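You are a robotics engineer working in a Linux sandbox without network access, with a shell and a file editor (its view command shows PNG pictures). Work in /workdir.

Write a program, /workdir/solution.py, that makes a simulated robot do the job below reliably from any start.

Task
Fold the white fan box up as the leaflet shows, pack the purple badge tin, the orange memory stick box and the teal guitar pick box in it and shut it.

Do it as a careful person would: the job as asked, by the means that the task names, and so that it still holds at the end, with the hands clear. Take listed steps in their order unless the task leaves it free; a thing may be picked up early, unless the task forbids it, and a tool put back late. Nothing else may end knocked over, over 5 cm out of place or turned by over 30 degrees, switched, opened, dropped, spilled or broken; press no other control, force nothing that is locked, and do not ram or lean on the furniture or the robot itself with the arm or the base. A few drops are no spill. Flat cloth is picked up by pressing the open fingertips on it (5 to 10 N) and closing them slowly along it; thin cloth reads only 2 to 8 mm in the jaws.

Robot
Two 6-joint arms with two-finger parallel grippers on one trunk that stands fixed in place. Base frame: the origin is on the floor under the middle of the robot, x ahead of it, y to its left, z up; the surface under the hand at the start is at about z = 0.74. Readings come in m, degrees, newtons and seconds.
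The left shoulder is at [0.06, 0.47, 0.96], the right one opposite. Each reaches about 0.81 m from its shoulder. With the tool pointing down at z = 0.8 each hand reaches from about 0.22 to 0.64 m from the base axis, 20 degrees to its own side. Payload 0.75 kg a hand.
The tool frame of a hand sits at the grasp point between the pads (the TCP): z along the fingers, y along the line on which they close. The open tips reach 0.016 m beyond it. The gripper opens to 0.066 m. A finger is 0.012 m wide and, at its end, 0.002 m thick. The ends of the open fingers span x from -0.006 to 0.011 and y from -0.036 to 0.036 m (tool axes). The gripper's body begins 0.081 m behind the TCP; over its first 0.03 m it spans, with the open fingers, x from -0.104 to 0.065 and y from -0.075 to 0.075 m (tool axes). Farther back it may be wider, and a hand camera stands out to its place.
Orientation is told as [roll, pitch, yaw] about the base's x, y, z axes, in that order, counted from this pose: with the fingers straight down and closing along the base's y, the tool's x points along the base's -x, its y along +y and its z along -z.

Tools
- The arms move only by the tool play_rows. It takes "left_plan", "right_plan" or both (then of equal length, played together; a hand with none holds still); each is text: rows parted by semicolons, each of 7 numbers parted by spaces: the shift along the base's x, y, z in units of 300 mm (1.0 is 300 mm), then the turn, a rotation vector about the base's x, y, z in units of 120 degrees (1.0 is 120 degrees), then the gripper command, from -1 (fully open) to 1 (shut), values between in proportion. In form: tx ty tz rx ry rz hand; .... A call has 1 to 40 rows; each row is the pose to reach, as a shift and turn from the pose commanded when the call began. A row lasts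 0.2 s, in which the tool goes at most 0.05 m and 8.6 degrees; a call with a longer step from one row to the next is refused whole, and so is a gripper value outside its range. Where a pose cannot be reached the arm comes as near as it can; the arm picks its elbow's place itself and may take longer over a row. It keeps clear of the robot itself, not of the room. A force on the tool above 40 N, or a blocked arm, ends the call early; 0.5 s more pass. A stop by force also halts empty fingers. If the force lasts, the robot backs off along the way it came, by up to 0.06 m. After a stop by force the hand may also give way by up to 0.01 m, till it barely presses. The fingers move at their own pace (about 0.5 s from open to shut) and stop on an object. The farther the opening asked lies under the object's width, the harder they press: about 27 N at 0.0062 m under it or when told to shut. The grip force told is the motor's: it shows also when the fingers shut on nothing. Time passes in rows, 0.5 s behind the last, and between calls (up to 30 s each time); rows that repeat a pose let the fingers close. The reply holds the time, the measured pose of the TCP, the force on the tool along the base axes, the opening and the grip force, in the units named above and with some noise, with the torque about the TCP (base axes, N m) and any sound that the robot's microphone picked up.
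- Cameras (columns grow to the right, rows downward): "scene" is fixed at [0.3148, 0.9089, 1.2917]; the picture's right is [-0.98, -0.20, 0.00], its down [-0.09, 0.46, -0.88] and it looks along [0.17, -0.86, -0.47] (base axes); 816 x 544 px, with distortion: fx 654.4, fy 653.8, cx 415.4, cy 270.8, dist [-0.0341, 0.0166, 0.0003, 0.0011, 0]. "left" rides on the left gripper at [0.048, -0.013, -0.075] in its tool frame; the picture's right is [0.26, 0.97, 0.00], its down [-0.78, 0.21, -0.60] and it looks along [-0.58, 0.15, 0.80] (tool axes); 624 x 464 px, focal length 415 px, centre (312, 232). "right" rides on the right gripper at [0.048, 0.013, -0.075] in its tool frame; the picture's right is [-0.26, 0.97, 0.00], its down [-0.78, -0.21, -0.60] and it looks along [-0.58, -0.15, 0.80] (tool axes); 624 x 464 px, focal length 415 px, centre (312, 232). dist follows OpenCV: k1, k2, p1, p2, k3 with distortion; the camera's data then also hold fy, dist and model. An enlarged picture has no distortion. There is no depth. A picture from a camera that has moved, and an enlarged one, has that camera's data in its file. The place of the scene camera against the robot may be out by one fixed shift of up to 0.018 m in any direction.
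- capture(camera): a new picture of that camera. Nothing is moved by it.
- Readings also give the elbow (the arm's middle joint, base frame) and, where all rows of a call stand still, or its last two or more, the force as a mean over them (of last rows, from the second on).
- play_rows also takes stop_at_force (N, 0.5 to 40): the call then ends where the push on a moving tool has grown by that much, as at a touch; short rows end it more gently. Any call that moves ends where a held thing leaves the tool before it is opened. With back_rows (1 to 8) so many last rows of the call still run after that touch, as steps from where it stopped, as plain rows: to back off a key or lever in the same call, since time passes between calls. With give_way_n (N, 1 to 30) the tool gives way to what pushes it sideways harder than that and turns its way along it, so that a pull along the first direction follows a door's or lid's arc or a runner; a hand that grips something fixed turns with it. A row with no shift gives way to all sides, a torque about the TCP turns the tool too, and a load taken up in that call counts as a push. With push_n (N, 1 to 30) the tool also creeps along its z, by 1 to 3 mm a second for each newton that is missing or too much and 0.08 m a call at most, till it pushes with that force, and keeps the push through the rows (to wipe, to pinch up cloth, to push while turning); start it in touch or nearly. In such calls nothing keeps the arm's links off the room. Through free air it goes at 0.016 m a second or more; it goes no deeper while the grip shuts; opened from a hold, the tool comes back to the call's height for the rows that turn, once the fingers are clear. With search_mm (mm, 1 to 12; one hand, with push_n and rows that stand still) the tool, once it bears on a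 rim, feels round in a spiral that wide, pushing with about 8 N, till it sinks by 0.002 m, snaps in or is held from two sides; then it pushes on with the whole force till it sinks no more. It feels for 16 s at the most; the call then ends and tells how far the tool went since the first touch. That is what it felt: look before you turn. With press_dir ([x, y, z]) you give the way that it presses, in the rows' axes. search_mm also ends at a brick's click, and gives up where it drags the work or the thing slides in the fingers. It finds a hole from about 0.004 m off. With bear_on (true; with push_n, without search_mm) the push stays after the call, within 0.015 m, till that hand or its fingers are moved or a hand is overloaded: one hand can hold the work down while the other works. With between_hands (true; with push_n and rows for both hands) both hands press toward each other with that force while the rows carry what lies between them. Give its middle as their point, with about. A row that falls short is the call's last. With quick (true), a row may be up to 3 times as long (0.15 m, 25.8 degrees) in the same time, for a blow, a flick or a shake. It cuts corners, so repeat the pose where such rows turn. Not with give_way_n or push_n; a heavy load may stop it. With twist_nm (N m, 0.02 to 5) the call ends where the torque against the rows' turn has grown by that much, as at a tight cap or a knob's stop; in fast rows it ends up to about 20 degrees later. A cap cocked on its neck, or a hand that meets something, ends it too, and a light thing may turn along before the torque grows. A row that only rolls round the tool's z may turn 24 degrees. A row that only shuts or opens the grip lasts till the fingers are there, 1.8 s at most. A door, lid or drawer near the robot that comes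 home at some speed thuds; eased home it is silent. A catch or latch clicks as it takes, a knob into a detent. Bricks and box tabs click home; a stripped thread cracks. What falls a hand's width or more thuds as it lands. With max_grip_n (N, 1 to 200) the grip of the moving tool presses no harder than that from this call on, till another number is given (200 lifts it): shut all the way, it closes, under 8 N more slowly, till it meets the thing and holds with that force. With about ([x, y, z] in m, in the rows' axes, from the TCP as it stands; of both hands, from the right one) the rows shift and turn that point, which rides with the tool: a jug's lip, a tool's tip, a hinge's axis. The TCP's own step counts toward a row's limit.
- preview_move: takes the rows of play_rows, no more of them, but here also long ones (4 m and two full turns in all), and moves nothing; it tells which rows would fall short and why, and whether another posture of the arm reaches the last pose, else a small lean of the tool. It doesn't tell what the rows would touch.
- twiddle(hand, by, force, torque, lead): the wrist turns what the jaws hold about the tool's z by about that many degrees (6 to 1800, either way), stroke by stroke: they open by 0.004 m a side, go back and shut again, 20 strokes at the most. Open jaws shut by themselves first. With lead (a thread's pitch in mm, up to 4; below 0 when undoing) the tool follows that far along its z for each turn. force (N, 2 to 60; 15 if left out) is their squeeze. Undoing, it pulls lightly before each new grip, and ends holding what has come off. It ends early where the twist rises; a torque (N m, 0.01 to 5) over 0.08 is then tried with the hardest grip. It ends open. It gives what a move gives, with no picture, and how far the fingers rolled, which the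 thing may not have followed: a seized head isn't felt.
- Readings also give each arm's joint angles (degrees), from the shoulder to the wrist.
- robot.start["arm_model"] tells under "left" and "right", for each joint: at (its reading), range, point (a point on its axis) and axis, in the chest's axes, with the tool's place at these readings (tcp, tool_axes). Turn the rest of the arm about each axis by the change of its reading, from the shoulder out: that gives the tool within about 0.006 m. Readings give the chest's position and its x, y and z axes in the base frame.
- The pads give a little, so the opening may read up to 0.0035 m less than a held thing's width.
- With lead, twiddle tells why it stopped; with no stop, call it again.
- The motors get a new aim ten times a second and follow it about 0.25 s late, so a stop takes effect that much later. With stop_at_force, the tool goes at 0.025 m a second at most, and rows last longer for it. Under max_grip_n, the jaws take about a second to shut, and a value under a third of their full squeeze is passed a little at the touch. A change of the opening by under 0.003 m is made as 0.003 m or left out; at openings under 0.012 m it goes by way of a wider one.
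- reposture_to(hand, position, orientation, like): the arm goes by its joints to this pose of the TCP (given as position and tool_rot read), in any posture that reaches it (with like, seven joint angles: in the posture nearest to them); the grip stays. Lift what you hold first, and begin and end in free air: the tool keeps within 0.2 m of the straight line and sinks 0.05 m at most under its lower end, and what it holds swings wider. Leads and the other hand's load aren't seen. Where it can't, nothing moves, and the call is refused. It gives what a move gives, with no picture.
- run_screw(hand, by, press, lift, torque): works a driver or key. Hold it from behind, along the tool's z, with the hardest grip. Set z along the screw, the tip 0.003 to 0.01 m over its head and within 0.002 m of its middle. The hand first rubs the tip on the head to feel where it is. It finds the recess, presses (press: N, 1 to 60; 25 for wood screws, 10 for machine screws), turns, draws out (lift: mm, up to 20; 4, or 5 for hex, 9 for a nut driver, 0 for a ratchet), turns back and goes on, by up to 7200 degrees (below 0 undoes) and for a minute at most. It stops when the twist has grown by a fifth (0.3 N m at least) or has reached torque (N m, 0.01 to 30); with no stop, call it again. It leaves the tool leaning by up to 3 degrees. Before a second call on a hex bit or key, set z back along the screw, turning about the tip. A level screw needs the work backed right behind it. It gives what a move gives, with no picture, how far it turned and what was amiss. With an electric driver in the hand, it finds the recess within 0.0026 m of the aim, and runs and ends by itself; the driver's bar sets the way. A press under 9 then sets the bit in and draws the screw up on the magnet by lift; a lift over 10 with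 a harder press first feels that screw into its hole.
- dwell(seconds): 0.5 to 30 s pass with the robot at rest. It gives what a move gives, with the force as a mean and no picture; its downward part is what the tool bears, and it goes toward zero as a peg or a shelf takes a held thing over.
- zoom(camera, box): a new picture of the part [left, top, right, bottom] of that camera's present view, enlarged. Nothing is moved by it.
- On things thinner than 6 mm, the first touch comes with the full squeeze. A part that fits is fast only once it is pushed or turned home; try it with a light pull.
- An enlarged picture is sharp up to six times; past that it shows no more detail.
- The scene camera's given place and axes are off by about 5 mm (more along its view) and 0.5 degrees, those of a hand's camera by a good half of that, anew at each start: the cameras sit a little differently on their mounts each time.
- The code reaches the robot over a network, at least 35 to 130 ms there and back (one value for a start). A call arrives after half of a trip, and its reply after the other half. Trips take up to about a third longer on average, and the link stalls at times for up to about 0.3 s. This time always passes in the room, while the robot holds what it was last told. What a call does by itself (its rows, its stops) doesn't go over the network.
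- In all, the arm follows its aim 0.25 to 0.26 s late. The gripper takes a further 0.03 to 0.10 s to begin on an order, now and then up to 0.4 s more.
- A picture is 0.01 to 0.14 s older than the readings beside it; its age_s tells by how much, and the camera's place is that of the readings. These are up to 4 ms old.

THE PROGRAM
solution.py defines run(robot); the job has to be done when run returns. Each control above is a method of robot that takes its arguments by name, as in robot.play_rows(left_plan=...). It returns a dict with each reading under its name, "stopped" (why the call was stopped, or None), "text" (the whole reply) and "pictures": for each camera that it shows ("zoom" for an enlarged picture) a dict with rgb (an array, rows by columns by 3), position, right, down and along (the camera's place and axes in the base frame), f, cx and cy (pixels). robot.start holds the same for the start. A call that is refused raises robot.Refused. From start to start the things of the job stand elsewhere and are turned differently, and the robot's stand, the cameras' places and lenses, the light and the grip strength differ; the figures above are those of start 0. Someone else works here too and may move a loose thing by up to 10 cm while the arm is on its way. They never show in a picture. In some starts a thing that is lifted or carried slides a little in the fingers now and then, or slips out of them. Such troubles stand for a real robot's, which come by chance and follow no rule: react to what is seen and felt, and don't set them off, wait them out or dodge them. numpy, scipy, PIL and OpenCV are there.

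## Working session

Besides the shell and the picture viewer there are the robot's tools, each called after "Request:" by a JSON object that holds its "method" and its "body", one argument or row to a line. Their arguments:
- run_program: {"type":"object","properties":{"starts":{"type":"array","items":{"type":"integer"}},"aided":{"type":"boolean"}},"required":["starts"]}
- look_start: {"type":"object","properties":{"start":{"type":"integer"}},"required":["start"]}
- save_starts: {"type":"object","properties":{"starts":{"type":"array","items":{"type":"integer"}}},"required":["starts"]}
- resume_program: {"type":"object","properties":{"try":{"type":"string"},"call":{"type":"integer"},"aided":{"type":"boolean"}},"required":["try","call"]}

Start 0 reads:
time_s: 0.0
left_position: [0.3226, 0.1444, 1.04]
left_tool_rot: [0.7, 0.5, -0.1]
left_ft_force: [0.3, 0.4, -0.1]
left_wrist_torque: [-0.03, -0.01, -0.02]
left_finger_gap: 0.066
left_grip_force: 0.1
left_joint angles: [51.1, 12.1, 0.0, 78.1, 0.0, 90.6, 51.0]
left_elbow: [0.1361, 0.3761, 1.2411]
right_position: [0.3427, -0.0838, 1.015]
right_tool_rot: [-0.8, 0.6, 0.2]
right_ft_force: [-0.7, -1.3, -0.8]
right_wrist_torque: [0.0, 0.03, 0.01]
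right_finger_gap: 0.066
right_grip_force: 0.1
right_joint angles: [53.8, 25.3, 0.0, 62.9, 0.0, 92.7, 53.6]
right_elbow: [0.1682, -0.3228, 1.2059]
chest position: [0.0, -0.0, 0.96]
chest axes: [[1.0, 0.0, 0.0], [0.0, 1.0, 0.0], [0.0, 0.0, 1.0]]
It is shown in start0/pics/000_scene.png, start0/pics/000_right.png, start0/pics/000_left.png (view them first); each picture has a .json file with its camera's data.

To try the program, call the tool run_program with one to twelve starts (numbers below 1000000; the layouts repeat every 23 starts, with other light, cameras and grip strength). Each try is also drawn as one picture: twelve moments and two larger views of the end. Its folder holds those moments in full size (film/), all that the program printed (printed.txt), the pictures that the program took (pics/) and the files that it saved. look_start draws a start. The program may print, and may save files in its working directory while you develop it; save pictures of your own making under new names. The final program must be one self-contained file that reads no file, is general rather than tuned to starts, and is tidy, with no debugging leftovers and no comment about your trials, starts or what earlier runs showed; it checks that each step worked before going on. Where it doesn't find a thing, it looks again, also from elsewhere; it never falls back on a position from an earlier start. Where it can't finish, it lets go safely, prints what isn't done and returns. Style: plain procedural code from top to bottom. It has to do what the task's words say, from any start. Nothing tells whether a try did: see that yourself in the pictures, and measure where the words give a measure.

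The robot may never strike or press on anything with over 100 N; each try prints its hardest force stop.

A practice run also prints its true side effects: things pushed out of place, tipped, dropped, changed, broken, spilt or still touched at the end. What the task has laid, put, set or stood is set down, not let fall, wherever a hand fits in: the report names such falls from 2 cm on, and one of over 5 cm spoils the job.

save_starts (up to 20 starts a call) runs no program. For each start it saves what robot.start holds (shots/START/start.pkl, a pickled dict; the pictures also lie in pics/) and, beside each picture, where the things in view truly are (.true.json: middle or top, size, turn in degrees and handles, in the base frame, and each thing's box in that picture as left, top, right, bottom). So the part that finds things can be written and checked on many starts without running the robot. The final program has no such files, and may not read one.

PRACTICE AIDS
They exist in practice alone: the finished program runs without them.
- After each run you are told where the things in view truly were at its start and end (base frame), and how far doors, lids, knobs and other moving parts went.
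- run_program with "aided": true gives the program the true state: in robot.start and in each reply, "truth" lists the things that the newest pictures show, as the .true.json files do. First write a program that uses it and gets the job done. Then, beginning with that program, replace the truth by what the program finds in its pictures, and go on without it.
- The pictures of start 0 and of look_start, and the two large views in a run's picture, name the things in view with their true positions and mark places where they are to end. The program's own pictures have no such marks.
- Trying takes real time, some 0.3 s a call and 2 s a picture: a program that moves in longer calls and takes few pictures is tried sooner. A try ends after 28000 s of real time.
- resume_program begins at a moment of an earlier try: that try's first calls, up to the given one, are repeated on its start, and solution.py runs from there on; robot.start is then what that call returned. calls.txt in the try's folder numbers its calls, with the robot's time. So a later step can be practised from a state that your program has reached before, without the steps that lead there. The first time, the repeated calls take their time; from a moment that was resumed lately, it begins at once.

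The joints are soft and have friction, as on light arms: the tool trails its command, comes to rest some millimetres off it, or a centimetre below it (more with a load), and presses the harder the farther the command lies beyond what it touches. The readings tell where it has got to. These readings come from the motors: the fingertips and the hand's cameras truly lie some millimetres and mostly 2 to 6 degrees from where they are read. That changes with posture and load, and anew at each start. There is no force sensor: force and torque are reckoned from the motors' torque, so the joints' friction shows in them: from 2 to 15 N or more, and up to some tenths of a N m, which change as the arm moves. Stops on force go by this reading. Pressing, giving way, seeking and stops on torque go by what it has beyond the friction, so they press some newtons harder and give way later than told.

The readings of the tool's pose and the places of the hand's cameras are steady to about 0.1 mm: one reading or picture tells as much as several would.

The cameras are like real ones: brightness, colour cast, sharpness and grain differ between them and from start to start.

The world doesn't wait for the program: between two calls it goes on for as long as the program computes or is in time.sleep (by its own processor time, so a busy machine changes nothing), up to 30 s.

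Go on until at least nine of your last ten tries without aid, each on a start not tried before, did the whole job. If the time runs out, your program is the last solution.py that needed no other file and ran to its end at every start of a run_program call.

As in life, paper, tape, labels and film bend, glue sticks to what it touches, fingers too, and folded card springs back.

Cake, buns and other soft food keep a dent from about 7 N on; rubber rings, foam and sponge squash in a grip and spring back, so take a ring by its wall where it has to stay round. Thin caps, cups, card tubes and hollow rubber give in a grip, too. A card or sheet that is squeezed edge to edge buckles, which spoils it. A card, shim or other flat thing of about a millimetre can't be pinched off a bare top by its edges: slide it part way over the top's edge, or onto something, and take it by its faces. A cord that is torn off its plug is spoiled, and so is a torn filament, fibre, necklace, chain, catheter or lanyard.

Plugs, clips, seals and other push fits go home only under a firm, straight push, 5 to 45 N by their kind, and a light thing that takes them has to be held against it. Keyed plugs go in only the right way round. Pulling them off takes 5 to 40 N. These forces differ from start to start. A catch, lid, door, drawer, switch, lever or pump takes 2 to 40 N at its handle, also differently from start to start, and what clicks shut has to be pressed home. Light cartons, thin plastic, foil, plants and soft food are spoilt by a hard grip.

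```bash
cd /workdir; ls -laR . | head -50; cat start0/pics/*.json; nproc; free -g; python3 -c "import cv2, scipy, numpy; print(cv2.__version__, scipy.__version__, numpy.__version__)"
```

```text
.:
total 16
drwxr-xr-x  4 agent agent 4096 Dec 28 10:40 .
drwxr-xr-x 22 root  root  4096 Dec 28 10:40 ..
drwxr-xr-x  2 agent agent 4096 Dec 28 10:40 pics
drwxr-xr-x  3 agent agent 4096 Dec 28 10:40 start0

./pics:
total 8
drwxr-xr-x 2 agent agent 4096 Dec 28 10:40 .
drwxr-xr-x 4 agent agent 4096 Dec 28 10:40 ..

./start0:
total 12
drwxr-xr-x 3 agent agent 4096 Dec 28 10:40 .
drwxr-xr-x 4 agent agent 4096 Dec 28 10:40 ..
drwxr-xr-x 2 agent agent 4096 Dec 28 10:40 pics

./start0/pics:
total 1316
drwxr-xr-x 2 agent agent   4096 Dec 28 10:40 .
drwxr-xr-x 3 agent agent   4096 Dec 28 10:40 ..
-rw-r--r-- 1 agent agent    197 Jan  1  1970 000_left.json
-rw-r--r-- 1 agent agent 342966 Jan  1  1970 000_left.png
-rw-r--r-- 1 agent agent    201 Jan  1  1970 000_right.json
-rw-r--r-- 1 agent agent 353597 Jan  1  1970 000_right.png
-rw-r--r-- 1 agent agent    277 Jan  1  1970 000_scene.json
-rw-r--r-- 1 agent agent 625114 Jan  1  1970 000_scene.png
{"position": [0.2749, 0.1301, 1.1149], "right": [-0.2543, 0.9671, 0.0126], "down": [0.7805, 0.1975, 0.5933], "along": [0.5712, 0.1607, -0.805], "f": 414.9, "cx": 312.0, "cy": 232.0, "age_s": 0.016}{"position": [0.2946, -0.0699, 1.0898], "right": [0.2519, 0.9676, -0.0165], "down": [0.7818, -0.1935, 0.5927], "along": [0.5704, -0.1622, -0.8052], "f": 414.9, "cx": 312.0, "cy": 232.0, "age_s": 0.036}{"position": [0.3148, 0.9089, 1.2917], "right": [-0.9805, -0.1965, 0.0], "down": [-0.0927, 0.4624, -0.8818], "along": [0.1733, -0.8646, -0.4716], "f": 654.4, "cx": 415.4, "cy": 270.8, "fy": 653.8, "dist": [-0.0341, 0.0166, 0.0003, 0.0011, 0], "model": "radial",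 "age_s": 0.063}2
               total        used        free      shared  buff/cache   available
Mem:               3           0           3           0           0           3
Swap:              0           0           0
4.12.0 1.16.1 2.3.5
```

View /workdir/start0/pics/000_scene.png

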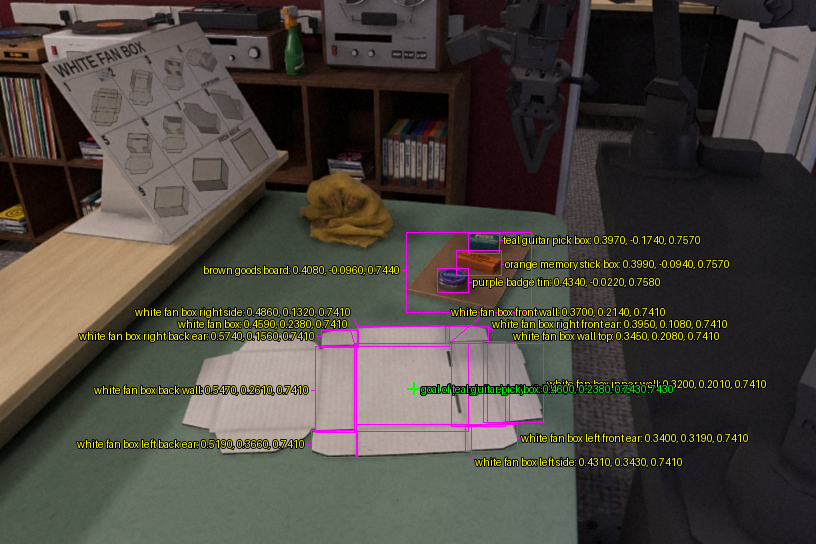

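View /workdir/start0/pics/000_right.png

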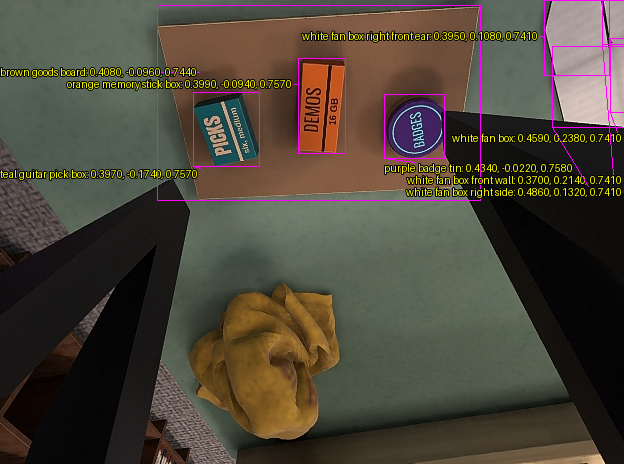

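View /workdir/start0/pics/000_left.png

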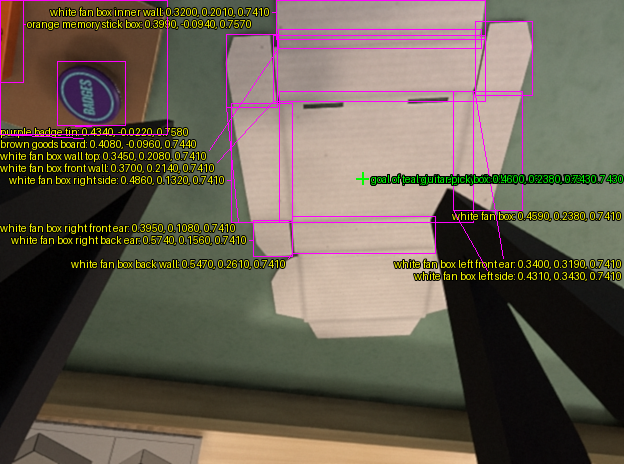

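Request:
{"method": "save_starts", "body": {
  "starts": [0,1,2,3,4,5,6,7,8,9,10,11,12,13,14,15,16,17,18,19]
}}

```text
shots/0: start.pkl, pics/000_scene.true.json, pics/000_right.true.json, pics/000_left.true.json
shots/1: start.pkl, pics/000_scene.true.json, pics/000_right.true.json, pics/000_left.true.json
shots/2: start.pkl, pics/000_scene.true.json, pics/000_right.true.json, pics/000_left.true.json
shots/3: start.pkl, pics/000_scene.true.json, pics/000_right.true.json, pics/000_left.true.json
shots/4: start.pkl, pics/000_scene.true.json, pics/000_right.true.json, pics/000_left.true.json
shots/5: start.pkl, pics/000_scene.true.json, pics/000_right.true.json, pics/000_left.true.json
shots/6: start.pkl, pics/000_scene.true.json, pics/000_right.true.json, pics/000_left.true.json
shots/7: start.pkl, pics/000_scene.true.json, pics/000_right.true.json, pics/000_left.true.json
shots/8: start.pkl, pics/000_scene.true.json, pics/000_right.true.json, pics/000_left.true.json
shots/9: start.pkl, pics/000_scene.true.json, pics/000_right.true.json, pics/000_left.true.json
shots/10: start.pkl, pics/000_scene.true.json, pics/000_right.true.json, pics/000_left.true.json
shots/11: start.pkl, pics/000_scene.true.json, pics/000_right.true.json, pics/000_left.true.json
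shots/12: start.pkl, pics/000_scene.true.json, pics/000_right.true.json, pics/000_left.true.json
shots/13: start.pkl, pics/000_scene.true.json, pics/000_right.true.json, pics/000_left.true.json
shots/14: start.pkl, pics/000_scene.true.json, pics/000_right.true.json, pics/000_left.true.json
shots/15: start.pkl, pics/000_scene.true.json, pics/000_right.true.json, pics/000_left.true.json
shots/16: start.pkl, pics/000_scene.true.json, pics/000_right.true.json, pics/000_left.true.json
shots/17: start.pkl, pics/000_scene.true.json, pics/000_right.true.json, pics/000_left.true.json
shots/18: start.pkl, pics/000_scene.true.json, pics/000_right.true.json, pics/000_left.true.json
shots/19: start.pkl, pics/000_scene.true.json, pics/000_right.true.json, pics/000_left.true.json
```

```bash
cd /workdir; cat > solution.py <<'EOF'
def run(robot):
    print({k:v for k,v in robot.start.items() if k!='pictures'})
    r = robot.zoom(camera="scene", box=[30,10,300,250])
    print(r['text'])
    r = robot.zoom(camera="scene", box=[40,20,170,150])
    r = robot.zoom(camera="scene", box=[130,10,260,140])
    r = robot.zoom(camera="scene", box=[100,110,230,240])
    r = robot.zoom(camera="scene", box=[170,90,300,220])
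    r = robot.zoom(camera="scene", box=[170,290,570,490])
    print(dir(robot))
EOF
```

```text
(no output)
```

Request:
{"method": "run_program", "body": {
  "starts": [0],
  "aided": true
}}

```text
start 0: the program ran to its end; ended at 1 s after 6 calls; force stops 0; side effects: none; picture: runs/002_start0/film.png
truly, at the start (base frame, m): white fan box middle [0.459, 0.238, 0.741], turned -75.0 degrees; purple badge tin middle [0.434, -0.022, 0.758], turned -180.0 degrees; white fan box inside top [0.46, 0.238, 0.743], turned -75.0 degrees; orange memory stick box middle [0.399, -0.094, 0.757], turned 161.0 degrees; teal guitar pick box middle [0.397, -0.174, 0.757], turned 177.0 degrees; brown goods board middle [0.408, -0.096, 0.744], turned 168.0 degrees; white fan box inner wall middle [0.32, 0.201, 0.741], turned to 0.0 degrees (shut 90.0, open 0.0); white fan box wall top middle [0.345, 0.208, 0.741], turned to -0.0 degrees (shut 90.0, open 0.0); white fan box right front ear middle [0.395, 0.108, 0.741], turned to -0.0 degrees (shut 90.0, open 0.0); white fan box front wall middle [0.37, 0.214, 0.741], turned to -0.0 degrees (shut 90.0, open 0.0); white fan box right side middle [0.486, 0.132, 0.741], turned to 0.0 degrees (shut 90.0, open 0.0); white fan box left front ear middle [0.34, 0.319, 0.741], turned to -0.0 degrees (shut 90.0, open 0.0); white fan box left side middle [0.431, 0.343, 0.741], turned to 0.0 degrees (shut 90.0, open 0.0); white fan box right back ear middle [0.574, 0.156, 0.741], turned to 0.0 degrees (shut 90.0, open 0.0); white fan box back wall middle [0.547, 0.261, 0.741], turned to -0.0 degrees (shut 90.0, open 0.0); white fan box left back ear middle [0.519, 0.366, 0.741], turned to 0.0 degrees (shut 90.0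, open 0.0)
truly, at the end (base frame, m): white fan box middle [0.459, 0.238, 0.741], turned -75.0 degrees; purple badge tin middle [0.434, -0.022, 0.758], turned -180.0 degrees; white fan box inside top [0.46, 0.238, 0.743], turned -75.0 degrees; orange memory stick box middle [0.399, -0.094, 0.757], turned 161.0 degrees; teal guitar pick box middle [0.397, -0.174, 0.757], turned 177.0 degrees; brown goods board middle [0.408, -0.096, 0.744], turned 168.0 degrees; white fan box inner wall middle [0.32, 0.201, 0.741], turned to 0.0 degrees (shut 90.0, open 0.0); white fan box wall top middle [0.345, 0.208, 0.741], turned to -0.0 degrees (shut 90.0, open 0.0); white fan box right front ear middle [0.395, 0.108, 0.741], turned to -0.0 degrees (shut 90.0, open 0.0); white fan box front wall middle [0.37, 0.214, 0.741], turned to -0.0 degrees (shut 90.0, open 0.0); white fan box right side middle [0.486, 0.132, 0.741], turned to 0.0 degrees (shut 90.0, open 0.0); white fan box left front ear middle [0.34, 0.319, 0.741], turned to -0.0 degrees (shut 90.0, open 0.0); white fan box left side middle [0.431, 0.343, 0.741], turned to 0.0 degrees (shut 90.0, open 0.0); white fan box right back ear middle [0.574, 0.156, 0.741], turned to 0.0 degrees (shut 90.0, open 0.0); white fan box back wall middle [0.547, 0.261, 0.741], turned to -0.0 degrees (shut 90.0, open 0.0); white fan box left back ear middle [0.519, 0.366, 0.741], turned to 0.0 degrees (shut 90.0, open 0.0)
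truly, parts that move: white fan box inner wall turns from 90 (shut) to 0 (open) degrees: 0 at the start, 0 to 0 on the way, 0 at the end; white fan box wall top turns from 90 (shut) to 0 (open) degrees: -0 at the start, -0 to -0 on the way, -0 at the end; white fan box right front ear turns from 90 (shut) to 0 (open) degrees: -0 at the start, -0 to -0 on the way, -0 at the end; white fan box front wall turns from 90 (shut) to 0 (open) degrees: -0 at the start, -0 to -0 on the way, -0 at the end; white fan box right side turns from 90 (shut) to 0 (open) degrees: 0 at the start, 0 to 0 on the way, 0 at the end; white fan box left front ear turns from 90 (shut) to 0 (open) degrees: -0 at the start, -0 to -0 on the way, -0 at the end; white fan box left side turns from 90 (shut) to 0 (open) degrees: 0 at the start, 0 to 0 on the way, 0 at the end; white fan box right back ear turns from 90 (shut) to 0 (open) degrees: 0 at the start, 0 to 0 on the way, 0 at the end
.741]], 'moves': 'turns', 'axis': [0.25, -0.97, 0.0], 'pivot': [0.55, 0.148, 0.741], 'now': 0.0, 'shut_open': [90.0, 0.0]}, {'name': 'white fan box back wall', 'centre': [0.547, 0.261, 0.741], 'moves': 'turns', 'axis': [0.25, -0.97, 0.0], 'pivot': [0.525, 0.255, 0.741], 'now': -0.0, 'shut_open': [90.0, 0.0]}, {'name': 'white fan box left back ear', 'centre': [0.519, 0.366, 0.741], 'handles': [[0.54, 0.362, 0.741]], 'moves': 'turns', 'axis': [0.25, -0.97, 0.0], 'pivot': [0.494, 0.36, 0.741], 'now': 0.0, 'shut_open': [90.0, 0.0]}], 'arm_model': {'left': {'at': [51.14, 12.11, 0.0, 78.08, -0.02, 90.65, 50.96], 'range': [[-175.0, 175.0], [-104.0, 70.0], [0.0, 0.0], [2.0, 178.0], [-175.0, 175.0], [-105.0, 126.0], [-175.0, 175.0]], 'point': [[0.06, 0.47, -0.0481], [0.06, 0.47, 0.0], [0.06, 0.47, 0.0], [0.136, 0.3757, 0.2808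], [0.2615, 0.2199, 0.2802], [0.3242, 0.1421, 0.2799], [0.3233, 0.1433, 0.1751]], 'axis': [[0.0, 0.0, -1.0], [0.7787, 0.6274, 0.0], [0.0, 0.0, 0.0], [0.7787, 0.6274, 0.0], [-0.6274, 0.7787, 0.0032], [0.7787, 0.6274, 0.0004], [0.0088, -0.0115, 0.9999]], 'slides': [False, False, False, False, False, False, False], 'tcp': [0.3226, 0.1444, 0.0801], 'tool_axes': [[-1.0, 0.0022, 0.0081], [0.0023, 0.9999, 0.0115], [-0.008, 0.0115, -0.9999]]}, 'right': {'at': [53.79, 25.34, 0.0, 62.93, 0.0, 92.75, 53.55], 'range': [[-175.0, 175.0], [-104.0, 70.0], [0.0, 0.0], [2.0, 178.0], [-175.0, 175.0], [-105.0, 126.0], [-175.0, 175.0]], 'point': [[0.06, -0.47, -0.048], [0.06, -0.47, 0.0], [0.06, -0.47, 0.0], [0.1676, -0.323, 0.2456], [0.2857, -0.1617, 0.2517], [0.3448, -0.081, 0.2547], [0.3437, -0.0825, 0.15]], 'axis': [[0.0, 0.0, 1.0], [-0.8069, 0.5907, 0.0], [0.0, 0.0, 0.0], [-0.8069, 0.5907, 0.0], [0.5904, 0.8065, 0.0302], [-0.8069, 0.5907, 0.0], [-0.0104, -0.0143, -0.9998]], 'slides': [False, False, False, False, False, False, False], 'tcp': [0.3428, -0.0839, 0.055], 'tool_axes': [[-0.9999, -0.0034, 0.0097], [-0.0035, 0.9999, -0.0143], [-0.0096, -0.0143, -0.9999]]}}}
2.22 times; it has an f, cx and cy of its own
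['Refused', '__class__', '__delattr__', '__dict__', '__dir__', '__doc__', '__eq__', '__firstlineno__', '__format__', '__ge__', '__getattr__', '__getattribute__', '__getstate__', '__gt__', '__hash__', '__init__', '__init_subclass__', '__le__', '__lt__', '__module__', '__ne__', '__new__', '__reduce__', '__reduce_ex__', '__repr__', '__setattr__', '__sizeof__', '__static_attributes__', '__str__', '__subclasshook__', '__weakref__', '_answer', '_n', 'start']
```

```bash
cd /workdir; ls -R runs/002_start0; cat runs/002_start0/printed.txt | head -c 9000; echo; cat runs/002_start0/calls.txt; cat shots/0/pics/000_scene.true.json
```

```text
runs/002_start0:
calls.txt
film
film.png
pics
printed.txt
solution.py

runs/002_start0/film:
00_0s.png
01_0s.png
02_0s.png
03_0s.png
04_0s.png
05_0s.png
06_1s.png
07_1s.png
08_1s.png
09_1s.png
10_1s.png
11_1s.png

runs/002_start0/pics:
000_left.json
000_left.png
000_right.json
000_right.png
000_scene.json
000_scene.png
001_zoom.json
001_zoom.png
002_zoom.json
002_zoom.png
003_zoom.json
003_zoom.png
004_zoom.json
004_zoom.png
005_zoom.json
005_zoom.png
006_zoom.json
006_zoom.png
{'stopped': None, 'text': 'time_s: 0.0\nleft_position: [0.3226, 0.1444, 1.04]\nleft_tool_rot: [0.7, 0.5, -0.1]\nleft_ft_force: [0.3, 0.4, -0.1]\nleft_wrist_torque: [-0.03, -0.01, -0.02]\nleft_finger_gap: 0.066\nleft_grip_force: 0.1\nleft_joint angles: [51.1, 12.1, 0.0, 78.1, 0.0, 90.6, 51.0]\nleft_elbow: [0.1361, 0.3761, 1.2411]\nright_position: [0.3427, -0.0838, 1.015]\nright_tool_rot: [-0.8, 0.6, 0.2]\nright_ft_force: [-0.7, -1.3, -0.8]\nright_wrist_torque: [0.0, 0.03, 0.01]\nright_finger_gap: 0.066\nright_grip_force: 0.1\nright_joint angles: [53.8, 25.3, 0.0, 62.9, 0.0, 92.7, 53.6]\nright_elbow: [0.1682, -0.3228, 1.2059]\nchest position: [0.0, -0.0, 0.96]\nchest axes: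 [[1.0, 0.0, 0.0], [0.0, 1.0, 0.0], [0.0, 0.0, 1.0]]', 'time_s': 0.0, 'left_position': [0.3226, 0.1444, 1.04], 'left_tool_rot': [0.7, 0.5, -0.1], 'left_ft_force': [0.3, 0.4, -0.1], 'left_wrist_torque': [-0.03, -0.01, -0.02], 'left_finger_gap': 0.066, 'left_grip_force': 0.1, 'left_joint angles': [51.1, 12.1, 0.0, 78.1, 0.0, 90.6, 51.0], 'left_elbow': [0.1361, 0.3761, 1.2411], 'right_position': [0.3427, -0.0838, 1.015], 'right_tool_rot': [-0.8, 0.6, 0.2], 'right_ft_force': [-0.7, -1.3, -0.8], 'right_wrist_torque': [0.0, 0.03, 0.01], 'right_finger_gap': 0.066, 'right_grip_force': 0.1, 'right_joint angles': [53.8, 25.3, 0.0, 62.9, 0.0, 92.7, 53.6], 'right_elbow': [0.1682, -0.3228, 1.2059], 'chest position': [0.0, -0.0, 0.96], 'chest axes': [[1.0, 0.0, 0.0], [0.0, 1.0, 0.0], [0.0, 0.0, 1.0]], 'truth': [{'name': 'white fan box', 'centre': [0.459, 0.238, 0.741], 'size': [0.173, 0.138, 0.003], 'yaw': -75.0, 'tilt': 0, 'foot_top_z': [0.74, 0.743]}, {'name': 'purple badge tin', 'centre': [0.434, -0.022, 0.758], 'size': [0.05, 0.05, 0.018], 'yaw': -180.0, 'tilt': 0, 'foot_top_z': [0.749, 0.767]}, {'name': 'white fan box inside', 'top': [0.46, 0.238, 0.743], 'size': [0.146, 0.101], 'yaw': -75.0}, {'name': 'orange memory stick box', 'centre': [0.399, -0.094, 0.757], 'size': [0.07, 0.032, 0.017], 'yaw': 161.0, 'tilt': 0, 'foot_top_z': [0.749, 0.766]}, {'name': 'teal guitar pick box', 'centre': [0.397, -0.174, 0.757], 'size': [0.052, 0.038, 0.017], 'yaw': 177.0, 'tilt': 0, 'foot_top_z': [0.749, 0.766]}, {'name': 'brown goods board', 'centre': [0.408, -0.096, 0.744], 'size': [0.15, 0.24, 0.009], 'yaw': 168.0, 'tilt': 0, 'foot_top_z': [0.74, 0.749]}, {'name': 'white fan box inner wall', 'centre': [0.32, 0.201, 0.741], 'handles': [[0.306, 0.198, 0.741]], 'moves': 'turns', 'axis': [-0.25,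 0.97, 0.0], 'pivot': [0.342, 0.207, 0.741], 'now': 0.0, 'shut_open': [90.0, 0.0]}, {'name': 'white fan box wall top', 'centre': [0.345, 0.208, 0.741], 'moves': 'turns', 'axis': [-0.25, 0.97, 0.0], 'pivot': [0.348, 0.209, 0.741], 'now': -0.0, 'shut_open': [90.0, 0.0]}, {'name': 'white fan box right front ear', 'centre': [0.395, 0.108, 0.741], 'handles': [[0.373, 0.107, 0.741]], 'moves': 'turns', 'axis': [-0.25, 0.97, 0.0], 'pivot': [0.423, 0.115, 0.741], 'now': -0.0, 'shut_open': [90.0, 0.0]}, {'name': 'white fan box front wall', 'centre': [0.37, 0.214, 0.741], 'moves': 'turns', 'axis': [-0.25, 0.97, 0.0], 'pivot': [0.392, 0.22, 0.741], 'now': -0.0, 'shut_open': [90.0, 0.0]}, {'name': 'white fan box right side', 'centre': [0.486, 0.132, 0.741], 'moves': 'turns', 'axis': [-0.97, -0.25, 0.0], 'pivot': [0.481, 0.154, 0.741], 'now': 0.0, 'shut_open': [90.0, 0.0]}, {'name': 'white fan box left front ear', 'centre': [0.34, 0.319, 0.741], 'handles': [[0.32, 0.304, 0.741]], 'moves': 'turns', 'axis': [-0.25, 0.97, 0.0], 'pivot': [0.367, 0.327, 0.741], 'now': -0.0, 'shut_open': [90.0, 0.0]}, {'name': 'white fan box left side', 'centre': [0.431, 0.343, 0.741], 'moves': 'turns', 'axis': [0.97, 0.25, 0.0], 'pivot': [0.436, 0.321, 0.741], 'now': 0.0, 'shut_open': [90.0, 0.0]}, {'name': 'white fan box right back ear', 'centre': [0.574, 0.156, 0.741], 'handles': [[0.592, 0.164, 0.741]], 'moves': 'turns', 'axis': [0.25, -0.97, 0.0], 'pivot': [0.55, 0.148, 0.741], 'now': 0.0, 'shut_open': [90.0, 0.0]}, {'name': 'white fan box back wall', 'centre': [0.547, 0.261, 0.741], 'moves': 'turns', 'axis': [0.25, -0.97, 0.0], 'pivot': [0.525, 0.255, 0.741], 'now': -0.0, 'shut_open': [90.0, 0.0]}, {'name': 'white fan box left back ear', 'centre': [0.519, 0.366, 0.741], 'handles': [[0.54, 0.362, 0.741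]], 'moves': 'turns', 'axis': [0.25, -0.97, 0.0], 'pivot': [0.494, 0.36, 0.741], 'now': 0.0, 'shut_open': [90.0, 0.0]}], 'arm_model': {'left': {'at': [51.14, 12.11, 0.0, 78.08, -0.02, 90.65, 50.96], 'range': [[-175.0, 175.0], [-104.0, 70.0], [0.0, 0.0], [2.0, 178.0], [-175.0, 175.0], [-105.0, 126.0], [-175.0, 175.0]], 'point': [[0.06, 0.47, -0.0481], [0.06, 0.47, 0.0], [0.06, 0.47, 0.0], [0.136, 0.3757, 0.2808], [0.2615, 0.2199, 0.2802], [0.3242, 0.1421, 0.2799], [0.3233, 0.1433, 0.1751]], 'axis': [[0.0, 0.0, -1.0], [0.7787, 0.6274, 0.0], [0.0, 0.0, 0.0], [0.7787, 0.6274, 0.0], [-0.6274, 0.7787, 0.0032], [0.7787, 0.6274, 0.0004], [0.0088, -0.0115, 0.9999]], 'slides': [False, False, False, False, False, False, False], 'tcp': [0.3226, 0.1444, 0.0801], 'tool_axes': [[-1.0, 0.0022, 0.0081], [0.0023, 0.9999, 0.0115], [-0.008, 0.0115, -0.9999]]}, 'right': {'at': [53.79, 25.34, 0.0, 62.93, 0.0, 92.75, 53.55], 'range': [[-175.0, 175.0], [-104.0, 70.0], [0.0, 0.0], [2.0, 178.0], [-175.0, 175.0], [-105.0, 126.0], [-175.0, 175.0]], 'point': [[0.06, -0.47, -0.048], [0.06, -0.47, 0.0], [0.06, -0.47, 0.0], [0.1676, -0.323, 0.2456], [0.2857, -0.1617, 0.2517], [0.3448, -0.081, 0.2547], [0.3437, -0.0825, 0.15]], 'axis': [[0.0, 0.0, 1.0], [-0.8069, 0.5907, 0.0], [0.0, 0.0, 0.0], [-0.8069, 0.5907, 0.0], [0.5904, 0.8065, 0.0302], [-0.8069, 0.5907, 0.0], [-0.0104, -0.0143, -0.9998]], 'slides': [False, False, False, False, False, False, False], 'tcp': [0.3428, -0.0839, 0.055], 'tool_axes': [[-0.9999, -0.0034, 0.0097], [-0.0035, 0.9999, -0.0143], [-0.0096, -0.0143, -0.9999]]}}}
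2.22 times; it has an f, cx and cy of its own
['Refused', '__class__', '__delattr__', '__dict__', '__dir__', '__doc__', '__eq__', '__firstlineno__', '__format__', '__ge__', '__getattr__', '__getattribute__', '__getstate__', '__gt__', '__hash__', '__init__', '__init_subclass__', '__le__', '__lt__', '__module__', '__ne__', '__new__', '__reduce__', '__reduce_ex__', '__repr__', '__setattr__', '__sizeof__', '__static_attributes__', '__str__', '__subclasshook__', '__weakref__', '_answer', '_n', 'start']

1 0.1 s zoom
2 0.2 s zoom
3 0.5 s zoom
4 0.6 s zoom
5 0.7 s zoom
6 0.8 s zoom
{"time_s": 0.0, "things": [{"name": "white fan box", "centre": [0.459, 0.238, 0.741], "size": [0.173, 0.138, 0.003], "yaw": -75.0, "tilt": 0, "foot_top_z": [0.74, 0.743], "box": [354, 343, 468, 431]}, {"name": "purple badge tin", "centre": [0.434, -0.022, 0.758], "size": [0.05, 0.05, 0.018], "yaw": -180.0, "tilt": 0, "foot_top_z": [0.749, 0.767], "box": [437, 268, 468, 292]}, {"name": "white fan box inside", "top": [0.46, 0.238, 0.743], "size": [0.146, 0.101], "yaw": -75.0}, {"name": "orange memory stick box", "centre": [0.399, -0.094, 0.757], "size": [0.07, 0.032, 0.017], "yaw": 161.0, "tilt": 0, "foot_top_z": [0.749, 0.766], "box": [456, 250, 501, 275]}, {"name": "teal guitar pick box", "centre": [0.397, -0.174, 0.757], "size": [0.052, 0.038, 0.017], "yaw": 177.0, "tilt": 0, "foot_top_z": [0.749, 0.766], "box": [468, 233, 499, 253]}, {"name": "brown goods board", "centre": [0.408, -0.096, 0.744], "size": [0.15, 0.24, 0.009], "yaw": 168.0, "tilt": 0, "foot_top_z": [0.74, 0.749], "box": [406, 232, 531, 312]}, {"name": "white fan box inner wall", "centre": [0.32, 0.201, 0.741], "handles": [[0.306, 0.198, 0.741]], "moves": "turns", "axis": [-0.25, 0.97, 0.0], "pivot": [0.342, 0.207, 0.741], "now": 0.0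, "shut_open": [90.0, 0.0], "box": [487, 343, 543, 422]}, {"name": "white fan box wall top", "centre": [0.345, 0.208, 0.741], "moves": "turns", "axis": [-0.25, 0.97, 0.0], "pivot": [0.348, 0.209, 0.741], "now": -0.0, "shut_open": [90.0, 0.0], "box": [483, 343, 509, 422]}, {"name": "white fan box right front ear", "centre": [0.395, 0.108, 0.741], "handles": [[0.373, 0.107, 0.741]], "moves": "turns", "axis": [-0.25, 0.97, 0.0], "pivot": [0.423, 0.115, 0.741], "now": -0.0, "shut_open": [90.0, 0.0], "box": [445, 326, 488, 343]}, {"name": "white fan box front wall", "centre": [0.37, 0.214, 0.741], "moves": "turns", "axis": [-0.25, 0.97, 0.0], "pivot": [0.392, 0.22, 0.741], "now": -0.0, "shut_open": [90.0, 0.0], "box": [451, 341, 505, 426]}, {"name": "white fan box right side", "centre": [0.486, 0.132, 0.741], "moves": "turns", "axis": [-0.97, -0.25, 0.0], "pivot": [0.481, 0.154, 0.741], "now": 0.0, "shut_open": [90.0, 0.0], "box": [357, 326, 449, 346]}, {"name": "white fan box left front ear", "centre": [0.34, 0.319, 0.741], "handles": [[0.32, 0.304, 0.741]], "moves": "turns", "axis": [-0.25, 0.97, 0.0], "pivot": [0.367, 0.327, 0.741], "now": -0.0, "shut_open": [90.0, 0.0], "box": [465, 424, 517, 451]}, {"name": "white fan box left side", "centre": [0.431, 0.343, 0.741], "moves": "turns", "axis": [0.97, 0.25, 0.0], "pivot": [0.436, 0.321, 0.741], "now": 0.0, "shut_open": [90.0, 0.0], "box": [356, 424, 471, 457]}, {"name": "white fan box right back ear", "centre": [0.574, 0.156, 0.741], "handles": [[0.592, 0.164, 0.741]], "moves": "turns", "axis": [0.25, -0.97, 0.0], "pivot": [0.55, 0.148, 0.741], "now": 0.0, "shut_open": [90.0, 0.0], "box": [321, 330, 358, 347]}, {"name": "white fan box back wall", "centre": [0.547, 0.261, 0.741], "moves": "turns", "axis": [0.25, -0.97, 0.0],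 "pivot": [0.525, 0.255, 0.741], "now": -0.0, "shut_open": [90.0, 0.0], "box": [315, 346, 356, 432]}, {"name": "white fan box left back ear", "centre": [0.519, 0.366, 0.741], "handles": [[0.54, 0.362, 0.741]], "moves": "turns", "axis": [0.25, -0.97, 0.0], "pivot": [0.494, 0.36, 0.741], "now": 0.0, "shut_open": [90.0, 0.0], "box": [311, 430, 357, 457]}]}
```

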